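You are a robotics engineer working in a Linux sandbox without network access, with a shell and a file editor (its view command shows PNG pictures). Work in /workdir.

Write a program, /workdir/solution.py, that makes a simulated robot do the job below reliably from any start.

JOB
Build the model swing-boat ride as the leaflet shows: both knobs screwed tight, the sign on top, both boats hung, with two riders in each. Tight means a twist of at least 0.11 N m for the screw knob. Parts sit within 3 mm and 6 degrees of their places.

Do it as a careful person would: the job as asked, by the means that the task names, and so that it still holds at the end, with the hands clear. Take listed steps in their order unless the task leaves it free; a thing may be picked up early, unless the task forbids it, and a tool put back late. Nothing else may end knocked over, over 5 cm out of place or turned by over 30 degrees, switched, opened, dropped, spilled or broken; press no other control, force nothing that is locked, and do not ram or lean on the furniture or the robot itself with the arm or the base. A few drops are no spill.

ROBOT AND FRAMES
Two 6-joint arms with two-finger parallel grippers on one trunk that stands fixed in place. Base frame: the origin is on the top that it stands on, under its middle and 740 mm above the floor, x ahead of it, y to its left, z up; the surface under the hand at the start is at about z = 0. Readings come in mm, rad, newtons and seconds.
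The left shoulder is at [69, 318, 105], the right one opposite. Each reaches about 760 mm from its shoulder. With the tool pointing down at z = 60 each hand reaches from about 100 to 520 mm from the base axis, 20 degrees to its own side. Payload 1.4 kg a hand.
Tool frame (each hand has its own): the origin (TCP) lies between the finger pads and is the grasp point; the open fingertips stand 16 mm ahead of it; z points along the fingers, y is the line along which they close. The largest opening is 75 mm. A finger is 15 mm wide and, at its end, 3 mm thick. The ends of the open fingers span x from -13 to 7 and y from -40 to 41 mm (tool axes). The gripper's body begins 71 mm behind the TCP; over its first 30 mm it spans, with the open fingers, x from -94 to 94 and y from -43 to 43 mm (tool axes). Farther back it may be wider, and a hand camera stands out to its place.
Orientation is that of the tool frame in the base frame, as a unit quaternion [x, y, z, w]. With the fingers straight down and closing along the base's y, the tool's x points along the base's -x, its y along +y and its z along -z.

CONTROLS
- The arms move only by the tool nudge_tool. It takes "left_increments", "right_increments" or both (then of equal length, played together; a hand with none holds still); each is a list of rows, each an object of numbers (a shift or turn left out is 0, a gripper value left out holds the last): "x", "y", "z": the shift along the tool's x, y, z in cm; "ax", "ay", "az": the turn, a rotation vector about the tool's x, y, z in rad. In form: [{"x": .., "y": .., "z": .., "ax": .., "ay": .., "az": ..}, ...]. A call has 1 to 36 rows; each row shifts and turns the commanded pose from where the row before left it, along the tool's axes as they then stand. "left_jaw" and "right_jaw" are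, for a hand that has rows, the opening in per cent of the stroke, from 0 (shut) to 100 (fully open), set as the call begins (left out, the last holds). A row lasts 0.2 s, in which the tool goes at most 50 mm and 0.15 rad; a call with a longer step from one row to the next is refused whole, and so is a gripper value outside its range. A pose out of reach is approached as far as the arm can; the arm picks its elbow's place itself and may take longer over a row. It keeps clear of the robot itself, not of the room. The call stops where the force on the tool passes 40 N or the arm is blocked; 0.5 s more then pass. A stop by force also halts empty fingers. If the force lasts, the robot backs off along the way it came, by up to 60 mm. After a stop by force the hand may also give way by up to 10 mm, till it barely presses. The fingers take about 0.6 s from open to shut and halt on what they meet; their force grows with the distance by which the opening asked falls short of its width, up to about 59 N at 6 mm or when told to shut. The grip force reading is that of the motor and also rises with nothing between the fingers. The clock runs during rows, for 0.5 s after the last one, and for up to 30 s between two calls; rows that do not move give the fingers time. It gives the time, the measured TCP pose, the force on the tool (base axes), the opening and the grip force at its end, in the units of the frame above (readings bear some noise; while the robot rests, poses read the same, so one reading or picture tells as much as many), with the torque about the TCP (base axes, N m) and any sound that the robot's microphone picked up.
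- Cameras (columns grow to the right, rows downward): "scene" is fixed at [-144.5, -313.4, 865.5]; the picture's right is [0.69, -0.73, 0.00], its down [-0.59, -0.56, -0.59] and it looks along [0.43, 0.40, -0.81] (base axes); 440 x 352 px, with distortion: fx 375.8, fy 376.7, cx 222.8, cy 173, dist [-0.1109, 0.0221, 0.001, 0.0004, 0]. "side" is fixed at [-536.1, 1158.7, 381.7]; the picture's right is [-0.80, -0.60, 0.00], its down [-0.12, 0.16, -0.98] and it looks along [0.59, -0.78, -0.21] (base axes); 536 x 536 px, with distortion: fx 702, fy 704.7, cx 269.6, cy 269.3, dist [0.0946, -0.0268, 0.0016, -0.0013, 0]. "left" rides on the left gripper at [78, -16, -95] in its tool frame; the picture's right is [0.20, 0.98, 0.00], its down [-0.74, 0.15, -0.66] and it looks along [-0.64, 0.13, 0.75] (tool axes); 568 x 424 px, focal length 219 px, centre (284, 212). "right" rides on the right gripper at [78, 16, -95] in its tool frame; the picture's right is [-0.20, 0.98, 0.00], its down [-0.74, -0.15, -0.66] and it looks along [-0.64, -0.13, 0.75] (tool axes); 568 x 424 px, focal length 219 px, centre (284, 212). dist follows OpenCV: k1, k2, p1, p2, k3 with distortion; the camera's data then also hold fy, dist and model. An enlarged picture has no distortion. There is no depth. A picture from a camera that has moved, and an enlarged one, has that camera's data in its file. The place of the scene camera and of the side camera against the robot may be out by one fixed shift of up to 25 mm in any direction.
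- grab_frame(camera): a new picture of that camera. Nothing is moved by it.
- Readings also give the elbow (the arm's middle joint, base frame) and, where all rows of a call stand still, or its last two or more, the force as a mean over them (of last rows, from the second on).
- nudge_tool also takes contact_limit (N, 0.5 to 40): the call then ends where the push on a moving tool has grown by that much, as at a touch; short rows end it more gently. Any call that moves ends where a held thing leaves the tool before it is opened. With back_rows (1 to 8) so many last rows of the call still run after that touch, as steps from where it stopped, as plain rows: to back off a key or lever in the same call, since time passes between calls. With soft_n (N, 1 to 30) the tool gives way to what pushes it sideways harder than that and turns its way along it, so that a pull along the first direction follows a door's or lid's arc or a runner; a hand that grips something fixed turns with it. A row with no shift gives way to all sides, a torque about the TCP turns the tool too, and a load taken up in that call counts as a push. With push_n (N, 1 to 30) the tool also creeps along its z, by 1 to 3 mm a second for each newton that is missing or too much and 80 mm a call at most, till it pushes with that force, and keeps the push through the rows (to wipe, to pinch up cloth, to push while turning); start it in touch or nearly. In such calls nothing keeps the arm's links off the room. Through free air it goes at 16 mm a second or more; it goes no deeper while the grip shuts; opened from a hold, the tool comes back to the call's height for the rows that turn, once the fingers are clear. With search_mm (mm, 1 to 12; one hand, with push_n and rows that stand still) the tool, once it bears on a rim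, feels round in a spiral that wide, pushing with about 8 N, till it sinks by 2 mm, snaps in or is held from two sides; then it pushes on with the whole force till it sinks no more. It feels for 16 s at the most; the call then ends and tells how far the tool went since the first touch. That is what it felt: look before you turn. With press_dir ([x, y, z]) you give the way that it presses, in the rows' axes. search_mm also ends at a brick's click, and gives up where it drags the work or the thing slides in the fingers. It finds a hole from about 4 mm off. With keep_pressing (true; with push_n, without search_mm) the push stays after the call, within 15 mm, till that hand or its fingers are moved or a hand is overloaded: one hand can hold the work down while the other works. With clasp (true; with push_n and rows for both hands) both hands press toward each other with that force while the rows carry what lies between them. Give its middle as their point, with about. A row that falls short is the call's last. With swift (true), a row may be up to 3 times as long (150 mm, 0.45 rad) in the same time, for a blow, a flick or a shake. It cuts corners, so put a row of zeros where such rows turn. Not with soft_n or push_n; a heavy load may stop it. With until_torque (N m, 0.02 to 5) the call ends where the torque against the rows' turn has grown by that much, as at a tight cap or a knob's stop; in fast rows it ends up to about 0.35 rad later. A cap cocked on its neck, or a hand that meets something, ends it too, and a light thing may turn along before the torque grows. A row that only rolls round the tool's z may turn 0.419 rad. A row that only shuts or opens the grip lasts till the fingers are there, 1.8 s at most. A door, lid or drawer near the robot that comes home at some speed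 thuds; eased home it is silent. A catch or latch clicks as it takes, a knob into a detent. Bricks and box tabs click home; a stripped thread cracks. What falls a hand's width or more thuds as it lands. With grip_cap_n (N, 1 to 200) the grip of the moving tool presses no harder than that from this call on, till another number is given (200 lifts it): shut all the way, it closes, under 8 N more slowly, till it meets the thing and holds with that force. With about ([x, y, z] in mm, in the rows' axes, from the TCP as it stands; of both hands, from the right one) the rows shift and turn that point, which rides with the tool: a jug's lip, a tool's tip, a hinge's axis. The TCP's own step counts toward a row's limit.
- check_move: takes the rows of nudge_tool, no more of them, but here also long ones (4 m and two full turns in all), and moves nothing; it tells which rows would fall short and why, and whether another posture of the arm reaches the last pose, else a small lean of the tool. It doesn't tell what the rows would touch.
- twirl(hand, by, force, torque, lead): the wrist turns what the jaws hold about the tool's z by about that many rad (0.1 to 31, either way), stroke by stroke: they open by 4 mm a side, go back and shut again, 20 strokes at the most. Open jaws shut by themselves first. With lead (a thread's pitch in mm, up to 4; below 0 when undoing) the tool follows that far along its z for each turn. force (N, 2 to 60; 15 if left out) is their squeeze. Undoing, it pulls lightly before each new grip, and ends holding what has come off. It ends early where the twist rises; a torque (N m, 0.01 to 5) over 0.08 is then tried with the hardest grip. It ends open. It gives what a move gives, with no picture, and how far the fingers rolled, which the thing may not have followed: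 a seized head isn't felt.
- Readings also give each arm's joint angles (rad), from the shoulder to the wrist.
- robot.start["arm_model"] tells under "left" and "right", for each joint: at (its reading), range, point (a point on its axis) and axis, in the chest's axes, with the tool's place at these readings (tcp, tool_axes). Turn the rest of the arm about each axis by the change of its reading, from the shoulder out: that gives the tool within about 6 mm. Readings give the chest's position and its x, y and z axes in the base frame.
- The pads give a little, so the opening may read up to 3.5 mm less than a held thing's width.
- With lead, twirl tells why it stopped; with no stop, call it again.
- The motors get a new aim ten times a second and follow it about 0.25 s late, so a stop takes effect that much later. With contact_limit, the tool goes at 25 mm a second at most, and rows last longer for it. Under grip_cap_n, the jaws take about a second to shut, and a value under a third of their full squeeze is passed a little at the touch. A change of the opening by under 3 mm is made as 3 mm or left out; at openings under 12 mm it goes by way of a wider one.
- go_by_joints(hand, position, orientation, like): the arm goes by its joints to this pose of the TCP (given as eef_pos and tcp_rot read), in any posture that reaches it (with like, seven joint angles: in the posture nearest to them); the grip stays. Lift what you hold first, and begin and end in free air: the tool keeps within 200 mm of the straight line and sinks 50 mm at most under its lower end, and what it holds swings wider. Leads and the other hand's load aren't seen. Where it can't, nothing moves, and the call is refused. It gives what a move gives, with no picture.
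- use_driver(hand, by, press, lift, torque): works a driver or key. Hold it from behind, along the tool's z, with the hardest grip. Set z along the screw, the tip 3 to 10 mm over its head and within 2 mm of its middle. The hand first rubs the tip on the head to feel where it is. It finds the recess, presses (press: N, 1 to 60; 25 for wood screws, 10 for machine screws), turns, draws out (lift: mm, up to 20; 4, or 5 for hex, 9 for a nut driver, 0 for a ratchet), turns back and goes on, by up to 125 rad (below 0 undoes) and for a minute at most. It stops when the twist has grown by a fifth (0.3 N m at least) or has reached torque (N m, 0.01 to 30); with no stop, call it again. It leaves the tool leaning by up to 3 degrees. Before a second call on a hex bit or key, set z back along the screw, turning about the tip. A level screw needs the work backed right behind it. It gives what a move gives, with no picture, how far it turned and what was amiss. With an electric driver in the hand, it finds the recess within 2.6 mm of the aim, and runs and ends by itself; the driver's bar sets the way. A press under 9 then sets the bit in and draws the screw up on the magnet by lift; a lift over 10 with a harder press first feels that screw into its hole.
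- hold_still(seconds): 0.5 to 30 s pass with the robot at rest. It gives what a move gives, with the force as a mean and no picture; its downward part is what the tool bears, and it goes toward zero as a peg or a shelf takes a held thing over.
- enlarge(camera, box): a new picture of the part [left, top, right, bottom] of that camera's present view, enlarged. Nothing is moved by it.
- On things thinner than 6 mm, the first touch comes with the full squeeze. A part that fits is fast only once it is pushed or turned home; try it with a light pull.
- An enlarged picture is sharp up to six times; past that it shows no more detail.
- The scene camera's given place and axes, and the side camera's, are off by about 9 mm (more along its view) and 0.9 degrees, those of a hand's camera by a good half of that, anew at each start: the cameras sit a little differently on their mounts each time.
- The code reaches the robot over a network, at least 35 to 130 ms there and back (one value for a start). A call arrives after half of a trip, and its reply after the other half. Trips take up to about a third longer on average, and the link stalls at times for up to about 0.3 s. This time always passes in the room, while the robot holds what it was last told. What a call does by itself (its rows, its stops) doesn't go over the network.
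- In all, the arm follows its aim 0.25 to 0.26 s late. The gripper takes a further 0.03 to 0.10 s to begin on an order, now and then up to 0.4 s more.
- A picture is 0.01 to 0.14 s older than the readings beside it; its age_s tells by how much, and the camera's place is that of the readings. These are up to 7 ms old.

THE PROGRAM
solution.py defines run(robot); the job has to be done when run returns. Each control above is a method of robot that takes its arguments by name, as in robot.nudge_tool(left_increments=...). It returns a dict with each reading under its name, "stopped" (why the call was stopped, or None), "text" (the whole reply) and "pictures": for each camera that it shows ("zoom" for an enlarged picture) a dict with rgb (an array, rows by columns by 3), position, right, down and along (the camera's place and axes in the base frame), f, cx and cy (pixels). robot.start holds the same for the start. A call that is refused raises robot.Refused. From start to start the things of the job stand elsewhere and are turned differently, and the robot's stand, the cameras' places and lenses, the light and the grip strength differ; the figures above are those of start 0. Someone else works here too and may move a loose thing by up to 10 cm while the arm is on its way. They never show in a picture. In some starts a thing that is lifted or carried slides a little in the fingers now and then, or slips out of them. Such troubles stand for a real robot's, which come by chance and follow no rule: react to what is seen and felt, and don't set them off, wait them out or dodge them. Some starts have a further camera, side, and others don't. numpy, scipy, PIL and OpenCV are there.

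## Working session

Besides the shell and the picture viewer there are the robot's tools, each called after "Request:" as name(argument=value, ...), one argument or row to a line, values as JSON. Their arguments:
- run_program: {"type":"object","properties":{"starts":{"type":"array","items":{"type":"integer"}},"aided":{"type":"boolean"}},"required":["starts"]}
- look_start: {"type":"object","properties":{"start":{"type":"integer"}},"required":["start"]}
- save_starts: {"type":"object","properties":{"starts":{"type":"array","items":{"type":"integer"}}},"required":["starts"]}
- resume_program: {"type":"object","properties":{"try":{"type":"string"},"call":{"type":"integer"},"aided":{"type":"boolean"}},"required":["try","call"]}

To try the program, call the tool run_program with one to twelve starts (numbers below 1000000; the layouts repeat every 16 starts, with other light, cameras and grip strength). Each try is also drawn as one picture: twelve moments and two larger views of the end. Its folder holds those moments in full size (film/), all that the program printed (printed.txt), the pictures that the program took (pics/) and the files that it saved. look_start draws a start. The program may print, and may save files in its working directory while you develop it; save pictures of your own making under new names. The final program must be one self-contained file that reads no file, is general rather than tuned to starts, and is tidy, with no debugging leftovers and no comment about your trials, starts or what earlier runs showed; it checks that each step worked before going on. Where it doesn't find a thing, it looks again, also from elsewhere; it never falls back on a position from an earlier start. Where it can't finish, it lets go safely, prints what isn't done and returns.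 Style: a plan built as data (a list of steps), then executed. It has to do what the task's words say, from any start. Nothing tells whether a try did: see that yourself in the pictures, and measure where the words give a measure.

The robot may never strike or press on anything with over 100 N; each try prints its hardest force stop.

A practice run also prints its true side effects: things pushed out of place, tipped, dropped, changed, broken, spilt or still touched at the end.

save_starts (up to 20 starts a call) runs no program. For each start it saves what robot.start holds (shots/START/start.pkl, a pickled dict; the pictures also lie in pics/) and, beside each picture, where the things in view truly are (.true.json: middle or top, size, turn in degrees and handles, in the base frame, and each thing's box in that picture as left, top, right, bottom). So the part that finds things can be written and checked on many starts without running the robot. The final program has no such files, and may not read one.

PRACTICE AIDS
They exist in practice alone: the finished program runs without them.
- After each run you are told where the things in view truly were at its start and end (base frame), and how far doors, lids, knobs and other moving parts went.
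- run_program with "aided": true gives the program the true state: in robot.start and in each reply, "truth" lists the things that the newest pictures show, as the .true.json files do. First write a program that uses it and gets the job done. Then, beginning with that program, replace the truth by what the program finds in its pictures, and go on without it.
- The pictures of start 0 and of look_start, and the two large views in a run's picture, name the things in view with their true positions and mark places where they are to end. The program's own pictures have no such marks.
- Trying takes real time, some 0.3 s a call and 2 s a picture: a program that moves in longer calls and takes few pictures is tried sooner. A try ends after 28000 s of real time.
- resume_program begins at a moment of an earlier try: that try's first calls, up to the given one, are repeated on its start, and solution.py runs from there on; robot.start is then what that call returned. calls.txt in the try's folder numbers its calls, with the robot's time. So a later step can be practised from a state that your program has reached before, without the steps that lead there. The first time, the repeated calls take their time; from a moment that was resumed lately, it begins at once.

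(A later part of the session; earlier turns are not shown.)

```bash
cd /workdir/dev; cat p2_vision.py p3_kin.py p6_arm.py
```

```text
# ---------------------------------------------------------------- seeing

# Colour: hue range (degrees), saturation range and brightness range.
COLOURS = {
    "green": ((95, 175), (0.2, 2), (0.08, 2)),
    "lawn": ((46, 175), (0.19, 2), (0.08, 2)),
    "red": ((-20, 11), (0.36, 2), (0.15, 2)),
    "yellow": ((38, 68), (0.33, 2), (0.35, 2)),
    "orange": ((10, 31), (0.61, 2), (0.33, 2)),
    "blue": ((-155, -110), (0.3, 2), (0.12, 2)),
    "wood": ((16, 40), (0.29, 0.66), (0.15, 2)),
    "white": ((-999, 999), (-1, 0.26), (0.47, 2)),
    "dark": ((-999, 999), (-1, 2), (-1, 0.36)),
    "finger": ((-999, 999), (-1, 0.3), (-1, 0.55)),
}
SOFTNESS = (5.0, 0.12, 0.15)
GREY = np.array([1.05, 1.0, 0.945])


def likeness(rgb, colour):
    """How well (0 to 1) pixels, as floats from 0 to 1, match a named colour."""
    hsv = cv2.cvtColor(rgb, cv2.COLOR_RGB2HSV)
    hsv[..., 0] = (hsv[..., 0] + 180) % 360 - 180
    if colour in ("orange", "wood"):
        hsv[..., 1] *= 1 + 0.035 * np.clip(27 - hsv[..., 0], 0, 9)
    match = 1.0
    for k, (low, high) in enumerate(COLOURS[colour]):
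        match = match * np.clip(0.5 + np.minimum(hsv[..., k] - low, high - hsv[..., k]) / SOFTNESS[k], 0, 1)
    return match


def camera_pose(data):
    return pose(data["position"], Rotation.from_matrix(np.c_[data["right"], data["down"], data["along"]]).as_matrix())


class Picture:
    """An undistorted picture; points are given in the camera's frame (right, down, along)."""

    def __init__(self, data, camera):
        self.rgb, self.camera = (data["rgb"] * camera.gains / 255).astype(np.float32), camera
        self.f, self.centre = data["f"], np.array([data["cx"], data["cy"]]) - 0.5
        self.size = np.array(self.rgb.shape[1::-1])

    def project(self, points):
        return points[..., :2] / np.maximum(points[..., 2:], 1e-3) * self.f + self.centre

    def rays(self, pixels):
        return unit(np.c_[(pixels - self.centre) / self.f, np.ones(len(pixels))])

    def holds(self, pixels, margin=0):
        return np.all((pixels >= margin) & (pixels <= self.size - 1 - margin), axis=-1)

    def sample(self, pixels):
        pixels = pixels.astype(np.float32)
        return cv2.remap(self.rgb, pixels[..., 0], pixels[..., 1], cv2.INTER_LINEAR, borderMode=cv2.BORDER_REPLICATE)


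def cast(rays, scene):
    """Distance to, and colour of, what each ray from the camera meets first; scene lists (shape, pose)."""
    nearest, colour = np.full(len(rays), np.inf), np.full(len(rays), "", dtype="U8")
    for shape, T in scene:
        middle = apply(T, shape.middle)
        near = np.flatnonzero(middle @ middle - np.maximum(rays @ middle, 0) ** 2 < shape.radius ** 2)
        if len(near):
            origin, local = inverse(T)[:3, 3], rays[near] @ T[:3, :3]
            for solid in shape.solids:
                distance = solid.hit(origin, local)
                first = distance < nearest[near]
                nearest[near[first]], colour[near[first]] = distance[first], solid.colour
    return nearest, colour


def outline(picture, shape, T, scene, most=220):
    """Edge points of a shape that should show in the picture: indices, and outward normals in it."""
    view = shape.points - inverse(T)[:3, 3]
    facing = np.sum(view * shape.first, 1), np.sum(view * shape.second, 1)
    index = np.flatnonzero(np.where(shape.rim, facing[0] < -0.15 * np.linalg.norm(view, axis=1),
                                    facing[0] * facing[1] < 0))
    points = apply(T, shape.points[index])
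    pixels = picture.project(points)
    keep = (points[:, 2] > 15) & picture.holds(pixels, 4)
    keep &= np.array([solid.colour in COLOURS for solid in shape.solids])[shape.owner[index]]
    index, points, pixels = index[keep], points[keep], pixels[keep]
    if not len(index):
        return index, pixels
    ahead = picture.project(points + 0.1 * shape.tangents[index] @ T[:3, :3].T) - pixels
    normals = unit(ahead[:, ::-1] * [1, -1])
    outward = np.where(shape.rim[index, None], shape.second[index], shape.first[index] + shape.second[index])
    middles = apply(T, np.array([solid.middle for solid in shape.solids])[shape.owner[index]])
    inner = np.where(shape.rim[index, None], points - 0.1 * outward @ T[:3, :3].T, points + 0.01 * (middles - points))
    normals *= np.where(np.sum((picture.project(inner) - pixels) * normals, 1) > 0, -1, 1)[:, None]
    cell = np.c_[pixels // 2.5, np.round(normals)].astype(int)
    pick = np.sort(np.unique(cell, axis=0, return_index=True)[1])
    pick = pick[np.linspace(0, len(pick) - 1, min(len(pick), 2 * most)).astype(int)]
    index, points, pixels, normals = index[pick], points[pick], pixels[pick], normals[pick]

    distance = np.linalg.norm(points, axis=1)
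    own = np.array([solid.colour for solid in shape.solids])[shape.owner[index]]
    depth, colour = cast(picture.rays(np.vstack([pixels - 1.5 * normals, pixels + 2.5 * normals])), scene)
    (inside, outside), (near, far) = colour.reshape(2, -1), depth.reshape(2, -1)
    slack = np.where(shape.rim[index], 3 + 20 * distance / picture.f, 0)
    keep = (inside == own) & (cast(unit(points), scene)[0] > distance - 1.5)
    keep &= np.where(shape.rim[index], (outside == own) & (np.minimum(near, far) > distance - slack),
                     (outside != own) & (far > distance - 6))
    pick = np.flatnonzero(keep)
    pick = pick[np.linspace(0, len(pick) - 1, min(len(pick), most)).astype(int)]
    return index[pick], normals[pick]


def find_edges(picture, pixels, normals, colours, rims, reach):
    """Searches along each normal for the thing's edge: offsets (px) and how clear each edge is (0 to 1)."""
    band = 3
    offsets = np.arange(-reach - band - 1, reach + band + 2)
    line = pixels[:, None] + offsets[None, :, None] * normals[:, None]
    across = (normals[:, ::-1] * [1, -1])[:, None]
    rgb = sum(picture.sample(line + side * across) for side in (-1, 0, 1)) / np.float32(3)
    level = np.zeros(rgb.shape[:2])
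    for colour in set(colours):
        level[colours == colour] = likeness(rgb[colours == colour], colour)
    total, light = np.cumsum(level, 1), np.cumsum(rgb[..., 1] + 0.02, 1)
    at = np.arange(band + 1, len(offsets) - band - 1)
    within, beyond = (total[:, at - 1] - total[:, at - band - 1]) / band, (total[:, at + band] - total[:, at]) / band
    brightening = (light[:, at + band] - light[:, at]) / (light[:, at - 1] - light[:, at - band - 1])
    step = np.where(rims[:, None], np.clip(3 - 3 * brightening, 0, 1) * within, within - beyond)
    step = np.where((colours == "finger")[:, None], np.clip(3 - 3 / brightening, 0, 1) * within, step)
    step = np.where((colours == "white")[:, None], np.maximum(step, np.clip(5 - 5 * brightening, 0, 1) * within), step)
    slope = np.zeros(rgb.shape[:2])
    slope[:, 1:-1] = np.linalg.norm(rgb[:, 2:] - rgb[:, :-2], axis=2)
    clear = np.maximum(step, 0) * np.clip(slope[:, at] / 0.15, 0, 1)
    clear *= picture.holds(line[:, at], 2)
    score = clear * (1 + slope[:, at]) * np.exp(-0.5 * (offsets[at] / (reach + 1)) ** 2)
    rows, best = np.arange(len(pixels)), score.argmax(1)
    around = at[best, None] + np.arange(-1, 2)
    peak = np.take_along_axis(around, slope[rows[:, None], around].argmax(1)[:, None], 1)[:, 0]
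    before, top, after = (slope[rows, peak + k] for k in (-1, 0, 1))
    fine = np.clip(0.5 * (after - before) / np.maximum(2 * top - before - after, 1e-3), -0.7, 0.7)
    return offsets[peak] + fine, clear[rows, best]


# ---------------------------------------------------------------- the arms' kinematics

JOINTS = [0, 1, 3, 4, 5, 6]
DOWN = np.diag([-1.0, 1.0, -1.0, 1.0])


def tool_pose(position, azimuth, tilt):
    """Fingers closing level, leaning from straight down toward the azimuth by the tilt (degrees)."""
    return pose(position) @ spin(Z, azimuth) @ spin(Y, -tilt) @ DOWN


def wrap(angle):
    return (angle + np.pi) % (2 * np.pi) - np.pi


class Kinematics:
    """One arm as its motors read it: a turning base, three parallel hinges and a two-joint wrist."""

    def __init__(self, model, chest):
        self.at = np.array(model["at"])[JOINTS]
        self.low, self.high = np.array(model["range"])[JOINTS].T
        self.points = np.array(model["point"])[JOINTS] + chest
        self.axes = unit(np.array(model["axis"])[JOINTS])
        self.tool = pose(np.add(model["tcp"], chest), Rotation.from_matrix(np.transpose(model["tool_axes"])).as_matrix())
        self.crosses = np.cross(self.axes[:, None], -np.eye(3))
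        along = np.linalg.lstsq(np.c_[self.axes[4], -self.axes[5]], self.points[5] - self.points[4], rcond=None)[0]
        wrist = self.points[4] + along[0] * self.axes[4]
        self.wrist = apply(inverse(self.tool), wrist)
        self.roll_axis, self.bend_axis = self.axes[5] @ self.tool[:3, :3], self.axes[4] @ self.tool[:3, :3]
        out = np.cross(self.axes[1], Z)
        self.azimuth = np.arctan2(out[1], out[0])
        flat = lambda v: v @ out + 1j * v[..., 2]
        chain = flat(np.vstack([self.points[1:4], wrist]) - self.points[0])
        self.shoulder, self.links = chain[0], np.diff(chain)
        self.bend_way = np.sign(np.cross(self.axes[4], self.axes[5]) @ self.axes[1])
        self.roll_way = flat(self.axes[5])
        self.bend = np.arcsin(self.axes[5] @ self.axes[1])
        self.bend_flat = flat(self.axes[4])

    def forward(self, q):
        """The tool's pose, and each joint's axis and point."""
        angle = (q - self.at)[:, None, None]
        turns = np.eye(3) + np.sin(angle) * self.crosses + (1 - np.cos(angle)) * self.crosses @ self.crosses
        R, t, axes, points = np.eye(3), np.zeros(3), np.zeros((6, 3)), np.zeros((6, 3))
        for j in range(6):
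            axes[j], points[j] = R @ self.axes[j], R @ self.points[j] + t
            R = R @ turns[j]
            t = points[j] - R @ self.points[j]
        return pose(t, R) @ self.tool, axes, points

    def jacobian(self, q, point=None, on_tool=(0, 0, 0)):
        """Shift of a point riding on the tool, and the tool's turn, for each joint's turn."""
        T, axes, points = self.forward(q)
        return np.vstack([np.cross(axes, (apply(T, on_tool) if point is None else point) - points).T, axes.T])

    def solve(self, T):
        """Joint angles for a tool pose, elbow up; None where the arm is too short."""
        wrist = apply(T, self.wrist) - self.points[0]
        azimuth = np.arctan2(wrist[1], wrist[0])
        out = np.array([np.cos(azimuth), np.sin(azimuth), 0])
        side, roll_axis = np.cross(Z, out), T[:3, :3] @ self.roll_axis
        pitch = (roll_axis @ out + 1j * roll_axis[2]) / self.roll_way
        pitch /= abs(pitch) + 1e-12
        span = wrist @ out + 1j * wrist[2] - pitch * self.links[2] - self.shoulder
        upper, fore = abs(self.links[:2])
        cosine = (abs(span) ** 2 + upper ** 2 - fore ** 2) / (2 * abs(span) * upper)
        if abs(cosine) > 1:
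            return None
        elbow = upper * span / abs(span) * np.exp(1j * np.arccos(cosine))
        hinges = np.diff(np.r_[0, -np.angle([elbow / self.links[0], (span - elbow) / self.links[1], pitch])])
        bend_axis = (pitch * self.bend_flat).real * out + (pitch * self.bend_flat).imag * Z
        carried = T[:3, :3] @ self.bend_axis
        change = np.r_[(azimuth - self.azimuth) * self.axes[0, 2], hinges,
                       (np.arcsin(np.clip(roll_axis @ side, -1, 1)) - self.bend) * self.bend_way,
                       np.arctan2(np.cross(bend_axis, carried) @ roll_axis, bend_axis @ carried)]
        middle = (self.low + self.high) / 2
        return middle + wrap(self.at + change - middle)

    def room(self, q):
        """How far (rad) the joints are from their ends."""
        return -1.0 if q is None else float(np.minimum(q - self.low, self.high - q).min())


# ---------------------------------------------------------------- the arms

STROKE = 75.0
OFFSET_DOUBT = np.radians([2.5, 0.6, 0.7, 2.5, 1.3, 1.4])
SLACK = np.radians([0.14, 0.03, 0.0, 0.03, 0.075, 0.055])
SAG = np.radians([0, 0.2, -0.05, 0.33, 0.7, 0]) / 100
FRICTION = np.radians([0.27, 0.6, 0.5, 0.5, 0.4, 0.37])
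STIFFNESS = 1000 * np.array([80, 80, 80, 12, 10, 10])
GRIPPER_MIDDLE = (-40, 0, -90)
ELBOW_LIMIT = np.radians(152)
ROW_KEYS = ("x", "y", "z", "ax", "ay", "az")


class Arm:
    """An arm's readings, its last command, and where its tool truly is by the errors learnt from pictures."""

    def __init__(self, world, name, start):
        self.world, self.name = world, name
        self.kin = Kinematics(start["arm_model"][name], start["chest position"])
        self.kin.high[2] = min(self.kin.high[2], ELBOW_LIMIT)
        self.mount = Body(world, "mount", None, None, pose(self.kin.points[0]), spread(10, 6, 4, 0.4, 1.2))
        self.offsets, self.stray = world.grow(OFFSET_DOUBT), world.grow(np.zeros(6))
        self.q, self.slack, self.band = None, np.zeros(6), FRICTION
        self.cache, self.viewed, self.held, self.grip = (None, None), np.eye(4), None, None
        self.fingers = [Body(world, "finger", finger_shape(side), self, np.eye(4), spread()) for side in SIDES]
        self.read(start)
        self.command = self.aim = self.q
        lens = start["pictures"][name]
        mounted = inverse(self.kin.forward(self.q)[0]) @ camera_pose(lens)
        self.camera = Body(world, "camera", camera_shape(), self, mounted, spread(4, 4, 9, 0.6, 0.6, 0.6))
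        self.camera.gains = np.ones(3)
        self.lens = Picture(lens, self.camera)
        self.palm = Body(world, "palm", palm_shape(), self, np.eye(4), spread())

    def read(self, reply):
        T = pose(reply[self.name + "_eef_pos"], Rotation.from_quat(reply[self.name + "_tcp_rot"]).as_matrix())
        q = self.kin.solve(T)
        if q is None:
            q = np.array(reply[self.name + "_joint angles"])[JOINTS]
        if self.q is not None and abs(q - self.q).max() > 0.002:
            self.slack = np.clip(self.slack - (q - self.q), -SLACK, SLACK)
            self.forget(0.08, min(0.9, np.exp(-4 * abs(q - self.q).max())))
        self.q, self.width = q, reply[self.name + "_gripper_width"]
        self.force = np.array(reply[self.name + "_contact_force"])
        self.grip_force = reply[self.name + "_finger_force"]
        for finger, side in zip(self.fingers, SIDES):
            finger.local = shift(y=side * self.width / 2)

    @contextlib.contextmanager
    def supposing(self, q):
        """Within this, the arm counts as standing in another posture."""
        actual, self.q = self.q, q
        try:
            yield
        finally:
            self.q = actual

    def forget(self, degrees, kept=0.0):
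        """Lets the joints' passing errors fade; new ones of this size take their place."""
        world, slots = self.world, self.stray
        world.state[slots] *= kept
        world.doubt[slots, :] *= kept
        world.doubt[:, slots] *= kept
        world.doubt[slots, slots] += np.eye(6) * np.radians(degrees) ** 2 * (1 - kept ** 2)

    def error(self, q):
        """True less read joint angles, leaving out what passes."""
        return self.world.state[self.offsets] - SAG * self.kin.jacobian(q, None, GRIPPER_MIDDLE)[2]

    def frames(self):
        key = self.q.tobytes() + self.world.state[self.mount.slots.start:self.stray.stop].tobytes() + self.mount.local.tobytes()
        if self.cache[0] != key:
            self.cache = key, self.chain(self.q, self.slack + self.world.state[self.stray])
        return self.cache[1]

    def chain(self, q, passing=0.0):
        """True tool pose, joint axes and joint points at these readings."""
        T, axes, points = self.kin.forward(q + self.error(q) + passing)
        M = self.mount.pose @ shift(*-self.kin.points[0])
        return M @ T, axes @ M[:3, :3].T, apply(M, points)

    @property
    def pose(self):
        return self.frames()[0]

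    def motions(self):
        _, axes, points = self.frames()
        G = self.mount.motions()
        G[:, self.offsets] = G[:, self.stray] = np.vstack([np.cross(points, axes).T, axes.T])
        return G

    def carrier(self):
        return self

    def joints_for(self, T):
        """Readings at which the tool truly stands at T; None out of reach."""
        q = self.kin.solve(pose(self.kin.points[0]) @ inverse(self.mount.pose) @ T)
        return None if q is None else q - self.error(q)

    def joints_near(self, T):
        """The same for a pose close by, where the errors just seen still hold."""
        there, here = self.joints_for(T), self.joints_for(self.pose)
        if there is None or here is None:
            raise Setback(f"the {self.name} arm is out of reach")
        return self.q + there - here

    def lead(self, force, point):
        """How far the command has to lead the soft joints for a point riding on the tool to push with this force."""
        return force @ self.kin.jacobian(self.q, None, apply(inverse(self.pose), point))[:3] / STIFFNESS

    def rows(self, commands):
        """Rows of nudge_tool that lead the command through these joint angles."""
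        rows = []
        for q in np.clip(commands, self.kin.low + 0.012, self.kin.high - 0.012):
            A, B = self.kin.forward(self.command)[0], self.kin.forward(q)[0]
            way, self.command = gap(A, B), q
            count = int(max(np.linalg.norm(way[:3]) / 48, np.linalg.norm(way[3:]) / 0.145)) + 1
            for k in range(count):
                step = inverse(between(A, B, k / count)) @ between(A, B, (k + 1) / count)
                rows.append(dict(zip(ROW_KEYS, np.r_[step[:3, 3] / 10, turn_of(step)].tolist())))
        return rows

    def balls(self, q):
        """Centres and radii of balls that cover the arm (first rows) and the gripper (last four)."""
        T, _, points = self.kin.forward(q)
        joints = np.vstack([points[0] * [1, 1, 0], points[1:4], apply(T, self.kin.wrist)])
        links = [np.linspace(a, b, count, endpoint=False) for a, b, count in zip(joints, joints[1:], (2, 6, 6, 2))]
        gripper = apply(T, [(-44, 0, -150), (-44, 0, -80), (-8, 0, -18), (88, 0, -112)])
        return np.vstack([*links, gripper]), np.r_[50, 50, [36] * 14, 38, 76, 64, 36]

    def posted(self, azimuth, radius, height, tilt, roll=0):
        """A tool pose given round the arm's own base."""
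        foot = pose(self.kin.points[0] * [1, 1, 0]) @ spin(Z, azimuth)
        return foot @ tool_pose((radius, 0, height), 0, tilt) @ spin(Z, roll)

    def levers(self, q):
        """About how far (mm) the hand goes for a radian of each joint."""
        return np.linalg.norm(self.kin.jacobian(q)[:3], axis=0) * 0.6 + 60
```

```bash
cd /workdir/dev; cat p7_plan.py p8_act.py
```

```text
# ---------------------------------------------------------------- planning

MAST = np.linspace((0, 0, 0), (-90, 15, 300), 8), 45.0


class Setback(Exception):
    """A step did not work out; the message says how."""


class Grip:
    """A way to hold a thing: the pads, `bite` mm ahead of the TCP, close on a point of it."""

    def __init__(self, point, azimuth, tilt, bite, widths, merit):
        self.point, self.azimuth, self.tilt, self.merit = np.array(point, float), azimuth, tilt, merit
        self.width, self.release, self.opening = widths
        self.pose = tool_pose(point, azimuth, tilt) @ shift(z=-bite)


def between_balls(centres, radii, other_centres, other_radii):
    return (np.linalg.norm(centres[:, None] - other_centres, axis=2) - radii[:, None] - other_radii).min()


class Space:
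    """The free room round one arm, with the things (and the other arm, if given) standing as they do now."""

    def __init__(self, arm, other, fixtures, skip=()):
        self.arm = arm
        bodies = [body for body in arm.world.bodies if body.shape and body.found and body not in skip
                  and body.carrier() in (None, other)]
        self.obstacles = [(body.shape, body.pose) for body in bodies] + fixtures
        self.middles = np.array([apply(T, shape.middle) for shape, T in self.obstacles])
        self.radii = np.array([shape.radius for shape, _ in self.obstacles])
        centres, radii = other.balls(other.q) if other else (np.zeros((0, 3)), [])
        self.robot = np.vstack([centres, MAST[0]]), np.r_[radii, np.full(len(MAST[0]), MAST[1])]
        self.load = arm.held and arm.held not in skip and (arm.held.shape, arm.held.local)

    def hand_room(self, T, width, cap):
        arm = self.arm
        moving = [(finger.shape, shift(y=side * width / 2)) for finger, side in zip(arm.fingers, SIDES)]
        moving += [(arm.palm.shape, np.eye(4)), (arm.camera.shape, arm.camera.local)] + ([self.load] if self.load else [])
        for shape, local in moving:
            A = T @ local
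            gaps = np.linalg.norm(self.middles - apply(A, shape.middle), axis=1) - self.radii - shape.radius
            for k in np.flatnonzero(gaps < cap):
                cap = apart(*self.obstacles[k], shape, A, cap)
                if cap <= 0:
                    return cap
        return cap

    def arm_room(self, q):
        """Distance of the arm from the robot's other parts and of its links from the things."""
        centres, radii = self.arm.balls(q)
        room = min(between_balls(centres[2:], radii[2:], *self.robot),
                   between_balls(centres[-4:], radii[-4:], centres[:7], radii[:7]), 30)
        links = centres[3:-4]
        for k in np.flatnonzero(np.linalg.norm(self.middles[:, None] - links, axis=2).min(1) < self.radii + 50):
            shape, T = self.obstacles[k]
            room = min(room, shape.distance(apply(inverse(T), links), 70) - 40)
        return room

    def room(self, q, width, cap):
        if self.arm.kin.room(q) < 0.015:
            return -1.0
        cap = min(cap, self.arm_room(q))
        return cap if cap <= 0 else self.hand_room(self.arm.chain(q)[0], width, cap)

    def passable(self, a, b, width, margin):
        """Whether the straight way between two postures keeps the margin."""
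        length = abs(b - a) @ self.arm.levers(a)
        done = 0.0
        while done < length:
            room = self.room(a + (b - a) * done / length, width, margin + 20)
            if room < margin:
                return False
            done += max(5.0, 1.5 * (room - margin / 2))
        return True

    def route(self, goal, width):
        """Postures that lead from the present one to the goal; two trees grow toward each other."""
        start, kin = self.arm.q, self.arm.kin
        ends = min(self.room(q, width, 25) for q in (start, goal))
        random = np.random.default_rng(0)
        for margin in (min(14.0, 0.8 * ends), min(7.0, 0.6 * ends)):
            trees = [[start]], [[goal]]
            if self.passable(start, goal, width, margin):
                return [goal]
            for trial in range(250):
                own, other = trees[trial % 2], trees[1 - trial % 2]
                path = own[random.integers(len(own))]
                T = self.arm.chain(path[-1])[0]
                step = random.normal([0, 0, 60], [45, 45, 40]) * random.uniform(0.4, 1.6)
                q = self.arm.joints_for(pose(step) @ T @ spin(Y, -random.uniform(-10, 25)))
                if q is None:
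                    continue
                q = np.clip(q, kin.low + 0.06, kin.high - 0.06)
                if self.room(q, width, margin + 1) < margin or not self.passable(path[-1], q, width, margin):
                    continue
                own.append(path + [q])
                for meeting in sorted(other, key=lambda p: -self.arm.chain(p[-1])[0][2, 3])[:2]:
                    if self.passable(q, meeting[-1], width, margin):
                        whole = own[-1] + meeting[::-1]
                        return self.shortened(whole[::-1] if trial % 2 else whole, width, margin)[1:]
        raise Setback(f"the {self.arm.name} arm finds no free way")

    def shortened(self, path, width, margin):
        for skip in range(len(path) - 2, 0, -1):
            if self.passable(path[skip - 1], path[skip + 1], width, margin):
                del path[skip]
        return path

    def merit(self, poses, widths, least):
        """How good a series of tool poses is by its room, or None where one can't be taken."""
        postures = [self.arm.joints_for(T) for T in poses]
        joint_room = min(self.arm.kin.room(q) for q in postures)
        if joint_room < 0.05 * least:
            return None
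        room = 8.0
        for q, width in zip(postures, widths):
            room = self.room(q, width, room)
            if room < least:
                return None
        stretch = max(0.0, 0.9 - min(q[2] for q in postures))
        return np.log(room) + np.log(min(joint_room, 0.22)) / 2 - stretch


def grips_for(kind):
    """The ways in which each kind of part can be held."""
    all_round = range(0, 360, 10)
    if kind == "base":
        return [Grip((s * 115.7, 0, 17), a, t, 11, (18.6, 27, 29), -abs(t) / 50)
                for s in SIDES for a in (90, 270) for t in range(-20, 41, 10)]
    if kind == "frame":
        return ([Grip((0, 0, 124), a, t, 6, (27, 40, 46), -abs(t) / 50) for a in (0, 180) for t in range(-30, 51, 5)]
                + [Grip((0, 0, 124), a, t, 6, (11.6, 26, 32), -1 - abs(t) / 50) for a in (90, 270) for t in range(0, 51, 5)])
    if kind == "beam":
        return [Grip((0, 0, 0), a, t, 8, (18, 34, 40), -abs(t) / 80) for a in (0, 180) for t in range(-35, 51, 5)]
    if kind == "knob":
        return [Grip((0, 0, 15), a, t, 8, (26, 38, 46), -abs(t - 10) / 60) for a in all_round for t in range(0, 46, 5)]
    if kind == "sign":
        return [Grip((0, 0, 20), a, t, 4, (6, 26, 30), -abs(t) / 80) for a in (0, 180) for t in range(-35, 56, 5)]
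    if kind == "boat":
        return [Grip((0, 0, 128), a, t, 10, (7.6, 17, 28), -abs(t) / 80) for a in (90, 270) for t in range(-35, 66, 5)]
    return [Grip((0, 0, 14), a, t, 11, (18, 27, 38), -abs(t) / 200) for a in all_round for t in range(-15, 16, 5)]


# ---------------------------------------------------------------- moving and looking

FULL_GRIP = 200
STANDING = spread(1, 1, 0.05, 0.02, 0.02, 1)


class Hands:
    """The robot's controls, wrapped so that every reply and picture goes into the world's state."""

    def __init__(self, robot):
        self.robot, self.world, self.shapes = robot, World(), kit_shapes()
        self.left, self.right = self.arms = [Arm(self.world, name, robot.start) for name in ("left", "right")]
        for kind, count in KIT.items():
            for _ in range(count):
                Body(self.world, kind, self.shapes[kind], None, np.eye(4), spread()).found = False
        self.base = next(body for body in self.world.bodies if body.kind == "base")
        self.fixtures = [(Shape([box((-400, 900), (-1100, 1100), (-50, 0), "")], spacing=300), np.eye(4))]

    def things(self, *kinds):
        return [body for body in self.world.bodies if body.found and body.kind in (kinds or self.shapes)]

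    def missing(self):
        return [body for body in self.world.bodies if not body.found]

    def other(self, arm):
        return self.arms[arm is self.arms[0]]

    def space(self, arm, skip=(), alone=False):
        return Space(arm, None if alone else self.other(arm), self.fixtures, skip)

    def call(self, control, **arguments):
        reply = getattr(self.robot, control)(**arguments)
        for arm in self.arms:
            arm.read(reply)
        return reply

    def send(self, arm, commands, **options):
        """Leads the arm's command through these joint angles, a row each."""
        rows = arm.rows(commands)
        for first in range(0, len(rows), 36):
            reply = self.call("nudge_tool", **{arm.name + "_increments": rows[first:first + 36]}, **options)
            if reply["stopped"] or any("out of reach" in key for key in reply):
                arm.command = arm.aim = arm.q
                raise Setback(f"the {arm.name} arm stopped: {reply['stopped'] or 'out of reach'}")
        arm.aim = arm.q

    def follow(self, arm, postures, pace=30.0, free=True):
        """Goes through the postures at about `pace` mm a row; each joint's command leads by its friction."""
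        commands, here, aim = [], arm.q, arm.q if free else arm.aim
        for q in postures:
            rates = [arm.kin.jacobian(p) @ (q - aim) for p in (aim, q, (aim + q) / 2)]
            far = max(max(np.linalg.norm(rate[:3]), 300 * np.linalg.norm(rate[3:])) for rate in rates)
            step = q - here
            way = np.sign(step) * (abs(step) > 0.001)
            commands += list(np.linspace(aim, q, int(far / pace) + 2)[1:] + way * arm.band)
            here = aim = q
        self.send(arm, commands)
        arm.aim, short = aim, (arm.command - way * arm.band - arm.q) * (abs(step) > 0.002)
        if free and abs(short).max() > 0.03:
            arm.command = arm.command - short
        elif free:
            arm.command = arm.command - 0.4 * short
            arm.band = np.clip(arm.band + 0.1 * short * way * (abs(step) > 0.01), 0.3 * FRICTION, 2 * FRICTION)

    def glide(self, arm, T, pace=6.0, free=True):
        """Takes the tool straight to a pose nearby."""
        start, step = arm.pose, gap(arm.pose, T)
        count = int(max(np.linalg.norm(step[:3]) / 15, np.linalg.norm(step[3:]) / 0.1)) + 1
        self.follow(arm, [arm.joints_near(between(start, T, (k + 1) / count)) for k in range(count)], pace, free)

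    def travel(self, arm, T, skip=()):
        goal = arm.joints_for(T)
        if arm.kin.room(goal) < 0.015:
            raise Setback(f"the {arm.name} arm can't reach there")
        route = self.space(arm, skip).route(goal, arm.width)
        before = ([arm.q] + route)[-2]
        near = 45 / max(abs(goal - before) @ arm.levers(goal), 45)
        if near < 1 or len(route) > 1:
            self.follow(arm, route[:-1] + [goal + (before - goal) * min(near, 0.9)])
        self.follow(arm, [goal], 12)

    def jaw(self, arm, opening, cap=FULL_GRIP):
        self.send(arm, [arm.command], grip_cap_n=cap, **{arm.name + "_jaw": float(np.clip(100 * opening / STROKE, 0, 100))})

    def view(self, arm):
        arm.viewed = arm.pose
        return Picture(self.robot.grab_frame(camera=arm.name)["pictures"][arm.name], arm.camera)

    def zoom(self, arm, point, radius):
        """An enlarged picture of a ball round a point."""
        seen, size = apply(inverse(arm.camera.pose), point), arm.lens.size
        half = size / size[1] * np.clip(radius * arm.lens.f / max(seen[2], 40), size[1] / 12, 150)
        middle = np.clip(arm.lens.project(seen), half, size - half)
        frame = np.r_[middle - half, middle + half].round().astype(int).tolist()
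        return Picture(self.robot.enlarge(camera=arm.name, box=frame)["pictures"]["zoom"], arm.camera)

    def study(self, pictures, extra=()):
        """Updates the world from pictures; gives how well each thing in view matched."""
        return self.world.fit(pictures, self.things() + list(extra))
```

```bash
cd /workdir/dev; cat p8a_find.py p8b_scout.py
```

```text
# ---------------------------------------------------------------- finding things

KIT = {"base": 1, "board": 2, "frame": 2, "beam": 1, "boat": 2, "knob": 2, "rider": 4, "sign": 1}
# Kind: search step (mm), step and span of its turn (degrees), the colour that gives it away.
SEARCH = {"base": (8, 5, 180, "lawn"), "board": (10, 5, 180, "wood"), "frame": (4, 8, 180, "red"),
          "beam": (4, 3, 180, "yellow"), "boat": (4, 8, 180, "orange"), "knob": (3, 360, 360, "blue"),
          "sign": (3, 10, 180, "white"), "rider": (2.5, 360, 360, "blue")}
FLAT = "base", "board"
SURE = 0.58, 0.72
AREA = (60, 560), (-440, 760)


def grid(step, area=AREA):
    return np.stack(np.meshgrid(*(np.arange(low, high, step) for low, high in area)), -1).reshape(-1, 2)


class Skin:
    """Points spread evenly over a shape's coloured faces, with their normals and colours."""

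    def __init__(self, shape):
        count = 900 if shape.radius > 130 else 260
        solids = [solid for solid in shape.solids if solid.colour in COLOURS]
        triangles = np.vstack([solid.triangles for solid in solids])
        areas = np.linalg.norm(np.cross(triangles[:, 1] - triangles[:, 0], triangles[:, 2] - triangles[:, 0]), axis=1)
        pick = np.searchsorted(np.cumsum(areas) / areas.sum(), (np.arange(count) + 0.5) / count)
        a, b = np.sqrt(np.arange(count) * 0.7549 % 1), np.arange(count) * 0.5698 % 1
        points = np.einsum("nk,nkj->nj", np.c_[1 - a, a * (1 - b), a * b], triangles[pick])
        normals = np.vstack([solid.normals for solid in solids])[pick]
        colours = np.concatenate([[solid.colour] * len(solid.triangles) for solid in solids])[pick]
        bare = np.all([solid.depth(points + 0.3 * normals) > 0 for solid in shape.solids], axis=0)
        self.points, self.normals, self.colours = points[bare], normals[bare], colours[bare]


def shadow(picture, scene):
    """Marks the pixels that the shapes cover."""
    covered = np.zeros(picture.size[::-1], np.uint8)
    for shape, T in scene:
        for solid in shape.solids:
            corners = apply(T, solid.corners)
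            if corners[:, 2].max() > 20:
                pixels = picture.project(np.maximum(corners, [-np.inf, -np.inf, 8]))
                cv2.fillConvexPoly(covered, cv2.convexHull(pixels.round().astype(np.int32)), 1)
    return covered


def floor_points(picture, height):
    """Where each pixel's ray meets a level plane (far away where it doesn't)."""
    C = picture.camera.pose
    rays = picture.rays(grid(1, [(0, size) for size in picture.size])) @ C[:3, :3].T
    return (C[:3, 3] + rays * (height - C[2, 3]) / np.minimum(rays[:, 2:], -1e-3)).reshape(*picture.size[::-1], 3)


class Evidence:
    """What one picture's colours say for and against a kind of thing standing somewhere."""

    def __init__(self, picture, shape, covering, boards):
        self.picture, self.skin, self.view = picture, Skin(shape), inverse(picture.camera.pose)
        self.names, self.layers = np.unique(self.skin.colours, return_inverse=True)
        cover, wood = (shadow(picture, [(body.shape, self.view @ body.pose) for body in bodies]) for bodies in (covering, boards))
        levels = [cv2.morphologyEx(likeness(picture.rgb, name), cv2.MORPH_CLOSE, np.ones((5, 5))) for name in self.names]
        levels = np.array([cv2.GaussianBlur(level, (0, 0), 1.0) for level in levels])
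        telling = np.array([wood | (name != "white") for name in self.names]) * (1 - cover)
        worth = 0.6 * levels + 1.4 * np.max(levels * telling, axis=0) - 0.8 + 1e-4
        self.worth = np.pad(worth * telling, ((0, 0), (1, 1), (1, 1)))

    def read(self, points, layers):
        """Above 0 for each point that has its colour, below 0 if not; 0 where the picture tells nothing."""
        seen = apply(self.view, points)
        pixels = np.clip(self.picture.project(seen) + 1.5, 0, self.picture.size + 1).astype(int)
        return self.worth[layers, pixels[..., 1], pixels[..., 0]] * (seen[..., 2] > 30)

    def weigh(self, spots, T):
        """For the thing at T, shifted to each spot: its matching area, that as a share, and the share in view."""
        points, normals = apply(T, self.skin.points), self.skin.normals @ T[:3, :3].T
        facing = np.maximum(unit(self.picture.camera.pose[:3, 3] - spots - points.mean(0)) @ normals.T, 0)
        used = facing.max(0) > 0
        facing, worth = facing[:, used], self.read(spots[:, None] + points[used], self.layers[used])
        matching, whole = np.sum(facing * worth, 1), facing.sum(1)
        return matching, matching / whole, np.sum(facing * (worth != 0), 1) / whole


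class Finder(Hands):
    """Finds the kit's things in the hands' pictures."""

    def calibrate(self, picture, arm):
        """Learns a camera's colour cast from the grey table, and from the fingers where it sits on its hand."""
        spots, rgb = floor_points(picture, 0)[..., :2], picture.rgb
        table = np.all((spots > np.array(AREA)[:, 0]) & (spots < np.array(AREA)[:, 1] - [100, 0]), axis=2)
        table &= (np.ptp(rgb, axis=2) < 0.33 * rgb.max(2)) & (rgb.max(2) > 0.35) & (rgb.max(2) < 0.9)
        if table.sum() > 2000:
            gains = np.clip(GREY / np.median(rgb[table] / rgb[table][:, 1:2], axis=0), 0.8, 1.25)
            arm.camera.gains, picture.rgb = arm.camera.gains * gains, (rgb * gains).astype(np.float32)
        start, fits = self.world.save(), []
        for ahead in (-12, 0, 12, 20):
            self.world.restore(start)
            arm.camera.local = arm.camera.local @ shift(z=ahead)
            fits.append((sum(self.world.fit([picture], arm.fingers).values()), self.world.save()))
        self.world.restore(max(fits, key=lambda fit: fit[0])[1])

    def floor(self, spots):
        """Height of what a thing would stand on at each spot (x, y)."""
        heights = np.zeros(len(spots))
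        for body in self.things(*FLAT):
            local = apply(inverse(body.pose), np.c_[spots, heights])
            heights[np.all(abs(local[:, :2]) < body.shape.high[:2], axis=1)] = body.shape.high[2]
        return heights

    def evidence(self, picture, body):
        covering = [other for other in self.world.bodies if other.shape and other.found and other is not body
                    and (other.kind not in FLAT or other.kind == body.kind)]
        return Evidence(picture, body.shape, covering, self.things(*FLAT))

    def guesses(self, picture, body, area):
        """Poses at which a thing would cover patches of its own colours, the best first."""
        shape, (step, turn_step, span, telltale) = body.shape, SEARCH[body.kind]
        evidence, spots = self.evidence(picture, body), grid(step, area)
        spots = np.c_[spots, self.floor(spots) * (body.kind not in FLAT)]
        if body.kind not in FLAT:
            spots = spots[np.linalg.norm(spots - picture.camera.pose[:3, 3], axis=1) < 2.5 * picture.f]
            spots = spots[(spots[:, 2] > 0) | (len(self.things("board")) == KIT["board"])]
        middle = next(solid for solid in shape.solids if solid.colour == telltale).middle
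        rest = shift(z=14) if body.kind == "beam" else np.eye(4)
        rest = pose(-apply(rest, middle) * [1, 1, 0]) @ rest
        near = np.c_[circle(4, 4), np.zeros(4)] + apply(rest, middle)
        spots = spots[evidence.read(spots[:, None] + near, list(evidence.names).index(telltale)).max(1) > 0]
        if not len(spots):
            return []
        rests = [spin(Z, yaw) @ rest for yaw in range(-180, span - 180, turn_step)]
        matching, share, shown = np.transpose([evidence.weigh(spots, T) for T in rests], (1, 0, 2))
        matching[(share < 0.35 * shown) | (shown < 0.55)], found = 0, []
        while matching.max() > 0 and len(found) < 3:
            way, k = np.unravel_index(matching.argmax(), matching.shape)
            found.append(pose(spots[k]) @ rests[way])
            matching[:, np.linalg.norm(spots - spots[k], axis=1) < 0.7 * shape.radius] = 0
        return found

    def adopt(self, picture, body, guess, least, anew=True):
        """Tries a thing at a guessed pose; it stays there if its outline then matches the picture's edges this well."""
        world, start, fits = self.world, self.world.save(), []
        if anew and any(apart(other.shape, other.pose, body.shape, shift(z=6) @ guess, 5) < -4 for other in self.things()
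                        if other is not body and (other.kind in FLAT) == (body.kind in FLAT)):
            return False
        natural = body.pose if body.found else spin(Z, -90)
        ways = sorted((guess, guess @ spin(Z, 180)), key=lambda T: -T[:3, 0] @ natural[:3, 0])
        for T in ways if body.kind == "boat" else ways[:1]:
            if anew:
                body.put(None, T, spread(60, 60, 3 if body.kind == "beam" else 0.05, 0.02, 0.02, 15), pose(T[:3, 3]))
            body.found = True
            world.anchor(picture, body, T, SEARCH[body.kind][0] * (1 if body.kind in FLAT else 0.6))
            fits.append((world.fit([picture], [body]).get(body, 0), world.save()))
            world.restore(start)
        match, fitted = fits[-1] if fits[-1][0] > fits[0][0] + 0.1 else fits[0]
        world.restore(fitted if match > least else start)
        if match > least:
            body.sightings = 1
        return match > least

    def discover(self, picture, kinds):
        """Looks through a picture for the things of these kinds that are not yet found."""
        for kind in kinds:
            for body in [body for body in self.world.bodies if body.kind == kind and not body.found]:
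                if not any(self.adopt(picture, body, T, SURE[kind in FLAT]) for T in self.guesses(picture, body, AREA)):
                    break

    def confirm(self, picture, body, match):
        """Where a thing matched poorly, seeks it round its place; it counts as lost if its colours are gone from there."""
        if match > SURE[body.kind in FLAT] - 0.1:
            body.sightings += 1
            return
        _, (share,), (shown,) = self.evidence(picture, body).weigh(np.zeros((1, 3)), body.pose)
        if shown < 0.6 or np.linalg.norm((inverse(picture.camera.pose) @ body.pose)[:3, 3]) > 2.3 * picture.f:
            return
        area = np.clip(body.pose[:2, 3:] + [-125, 125], *np.array(AREA).T[..., None])
        least = max(SURE[body.kind in FLAT], match + 0.15)
        if not any(self.adopt(picture, body, T, least) for T in self.guesses(picture, body, area)):
            body.found = share > -0.15 * shown and (match > 0.3 or body.sightings > 1)


# ---------------------------------------------------------------- choosing where to look from

STANCES = (190, 205, 15), (250, 215, 20), (220, 290, 35)
POSTS = (220, 230, 30), (290, 190, 30), (300, 270, 30), (370, 160, 30), (380, 240, 30)
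PARKED = {"left": (80, 230, 250, 30), "right": (-50, 230, 250, 30)}


class Scout(Finder):
    """Takes the hands' cameras to where they show the most."""

    def rise(self, arm):
        T = arm.pose
        across = np.cross(unit((T[:3, 3] - arm.kin.points[0]) * [1, 1, 0]), Z)
        self.follow(arm, [arm.joints_for(pose(T[:3, 3] + Z * up, turn(across * np.radians(tilt)) @ T[:3, :3]))
                          for up, tilt in ((20, 0), (50, 8), (80, 18), (115, 30))], 15)

    def park(self, arm):
        self.travel(arm, arm.posted(*PARKED[arm.name]))

    def make_way(self, arm, poses):
        """Parks the other arm if it stands near any of these tool poses."""
        other = self.other(arm)
        if min(between_balls(*arm.balls(arm.joints_near(T)), *other.balls(other.q)) for T in poses) < 45:
            self.park(other)

    def sight(self, arm, points):
        """How well (0 to 1) the hand's camera shows each point."""
        C = arm.camera.pose
        seen = apply(inverse(C), points)
        distance = np.linalg.norm(seen, axis=1)
        clear = arm.lens.holds(arm.lens.project(seen), 22) & (seen[:, 2] > 30)
        clear[clear] = cast(unit(seen[clear]), self.world.scene(C))[0] > distance[clear] - 6
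        return clear * np.minimum(350 / distance, 1) ** 2

    def vantages(self, arm, worth, stances):
        """Free poses round the arm's own base, each with what its view is worth, the best first."""
        space, rated = self.space(arm), []
        for azimuth, stance, roll in itertools.product(range(-60, 76, 15), stances, (0, -35, 35, -70, 70)):
            T = arm.posted(azimuth, *stance, roll)
            q = arm.joints_for(T)
            if arm.kin.room(q) > 0.04:
                with arm.supposing(q):
                    rated.append((worth(arm) * (1 - abs(roll) / 700), T, q))
        rated.sort(key=lambda entry: -entry[0])
        return ((value, T) for value, T, q in rated if space.room(q, arm.width, 17) >= 16)

    def views(self, arms, interest, most):
        """Yields an arm and its picture from one vantage after another; interest rates spots (x, y) on the table."""
        cells, visited = grid(30), []
        points, fresh = np.c_[cells, np.full(len(cells), BASE_TOP + 3)], np.ones(len(cells))
        for _ in range(most):
            weights = interest(cells) * fresh
            wanted = weights > 0
            worth = lambda arm: self.sight(arm, points[wanted]) @ weights[wanted]
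            offers = [(value, T, arm) for arm in arms for value, T in itertools.islice(
                (offer for offer in self.vantages(arm, worth, STANCES)
                 if all(np.linalg.norm(gap(offer[1], old) * [1, 1, 1, 150, 150, 150]) > 80 for old in visited)), 1)]
            if not offers:
                return
            _, T, arm = max(offers, key=lambda offer: offer[0])
            visited.append(T)
            self.travel(arm, T)
            fresh *= 1 - 0.75 * self.sight(arm, points)
            yield arm, self.view(arm)

    def post(self, poses, point, radius):
        """Takes the right hand's camera to where it will show the left hand's work at these poses from another side."""
        left, right = self.arms
        postures = [left.joints_near(T) for T in poses]
        centres, radii = (np.concatenate(parts) for parts in zip(*map(left.balls, postures + [left.q])))
        with left.supposing(postures[0]):
            edges = np.vstack([apply(body.pose, body.shape.points) for body in self.things()])
            edges = edges[np.linalg.norm(edges - point, axis=1) < radius]
            edges, own = edges[::len(edges) // 50 + 1], unit(point - left.camera.pose[:3, 3])

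            def worth(arm):
                if between_balls(centres, radii, *arm.balls(arm.q)) < 30:
                    return -1.0
                return self.sight(arm, edges).mean() * np.linalg.norm(np.cross(own, unit(point - arm.camera.pose[:3, 3])))

            present = worth(right)
            best, T = next(self.vantages(right, worth, POSTS), (0, right.posted(*PARKED["right"])))
        if present < 0.8 * best:
            self.travel(right, T)

    def cover(self, bodies, cells, margin=10):
        """Which spots lie under or beside these things."""
        near = np.zeros(len(cells), bool)
        for body in bodies:
            local = apply(inverse(body.pose), np.c_[cells, np.zeros(len(cells))])[:, :2]
            near |= np.all(abs(local) < body.shape.high[:2] + margin, axis=1)
        return near

    def interest(self, cells):
        """Where a look may help: at things seen only once, and wherever a missing thing could be."""
        weights = 3.0 * self.cover([body for body in self.things() if body.sightings < 2], cells, 25)
        if len(self.things("board")) < KIT["board"]:
            weights += 0.5 * ~self.cover(self.things(*FLAT), cells) * (abs(cells[:, 0] - 310) < 170)
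        for body in self.missing():
            last_seen = np.linalg.norm(cells - body.pose[:2, 3], axis=1) < 110
            weights += (0.05 + (last_seen if body.sightings else self.cover(self.things("board"), cells))) / len(self.missing())
        return weights

    def scan(self, picture, extra=()):
        """Follows the known things in a picture, mends those that don't match, and finds new ones."""
        match = self.study([picture], extra)
        for body in self.things():
            if body in match and body.parent is None:
                self.confirm(picture, body, match[body])
        self.discover(picture, KIT)

    def search(self, most):
        """Looks from one place after another, till every thing has been seen twice."""
        for arm, picture in self.views(self.arms, self.interest, most):
            self.scan(picture, arm.fingers)
            if sum(body.sightings > 1 for body in self.things()) == sum(KIT.values()):
                break

    def survey(self):
        """Learns both arms' errors on the base, then finds every thing of the kit."""
        left, right, base = self.left, self.right, self.base
        for arm in self.arms:
            self.rise(arm)
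        self.fixtures.append((Shape([box((200, 900), (-500, 900), (0, 175), "")], spacing=100), np.eye(4)))
        between_arms = lambda cells: np.exp(-np.sum(((cells - [280, 180]) / [130, 170]) ** 2, 1))
        on_base = lambda cells: self.cover([base], cells, 25)
        for arm, interest in ((left, between_arms), (right, on_base)):
            for count, (_, picture) in enumerate(self.views([arm], interest, 6)):
                if count == 0:
                    self.calibrate(picture, arm)
                if any(self.adopt(picture, base, T, 0.72, arm is left) for T in self.guesses(picture, base, AREA)):
                    break
            else:
                raise Setback(f"the {arm.name} camera does not find the base")
            for _, picture in self.views([left], on_base, 2) if arm is left else [(arm, picture)]:
                self.scan(picture, arm.fingers)
        self.search(14)
        if len(self.things("board")) < KIT["board"]:
            raise Setback("the boards with the parts are not found")
        far = max(apply(board.pose, board.shape.corners)[:, 0].max() for board in self.things("board"))
        self.fixtures[-1] = Shape([box((0, 100), (-250, 600), (0, 300), "")], spacing=100), shift(far + 10) @ spin(Y, 25)
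```

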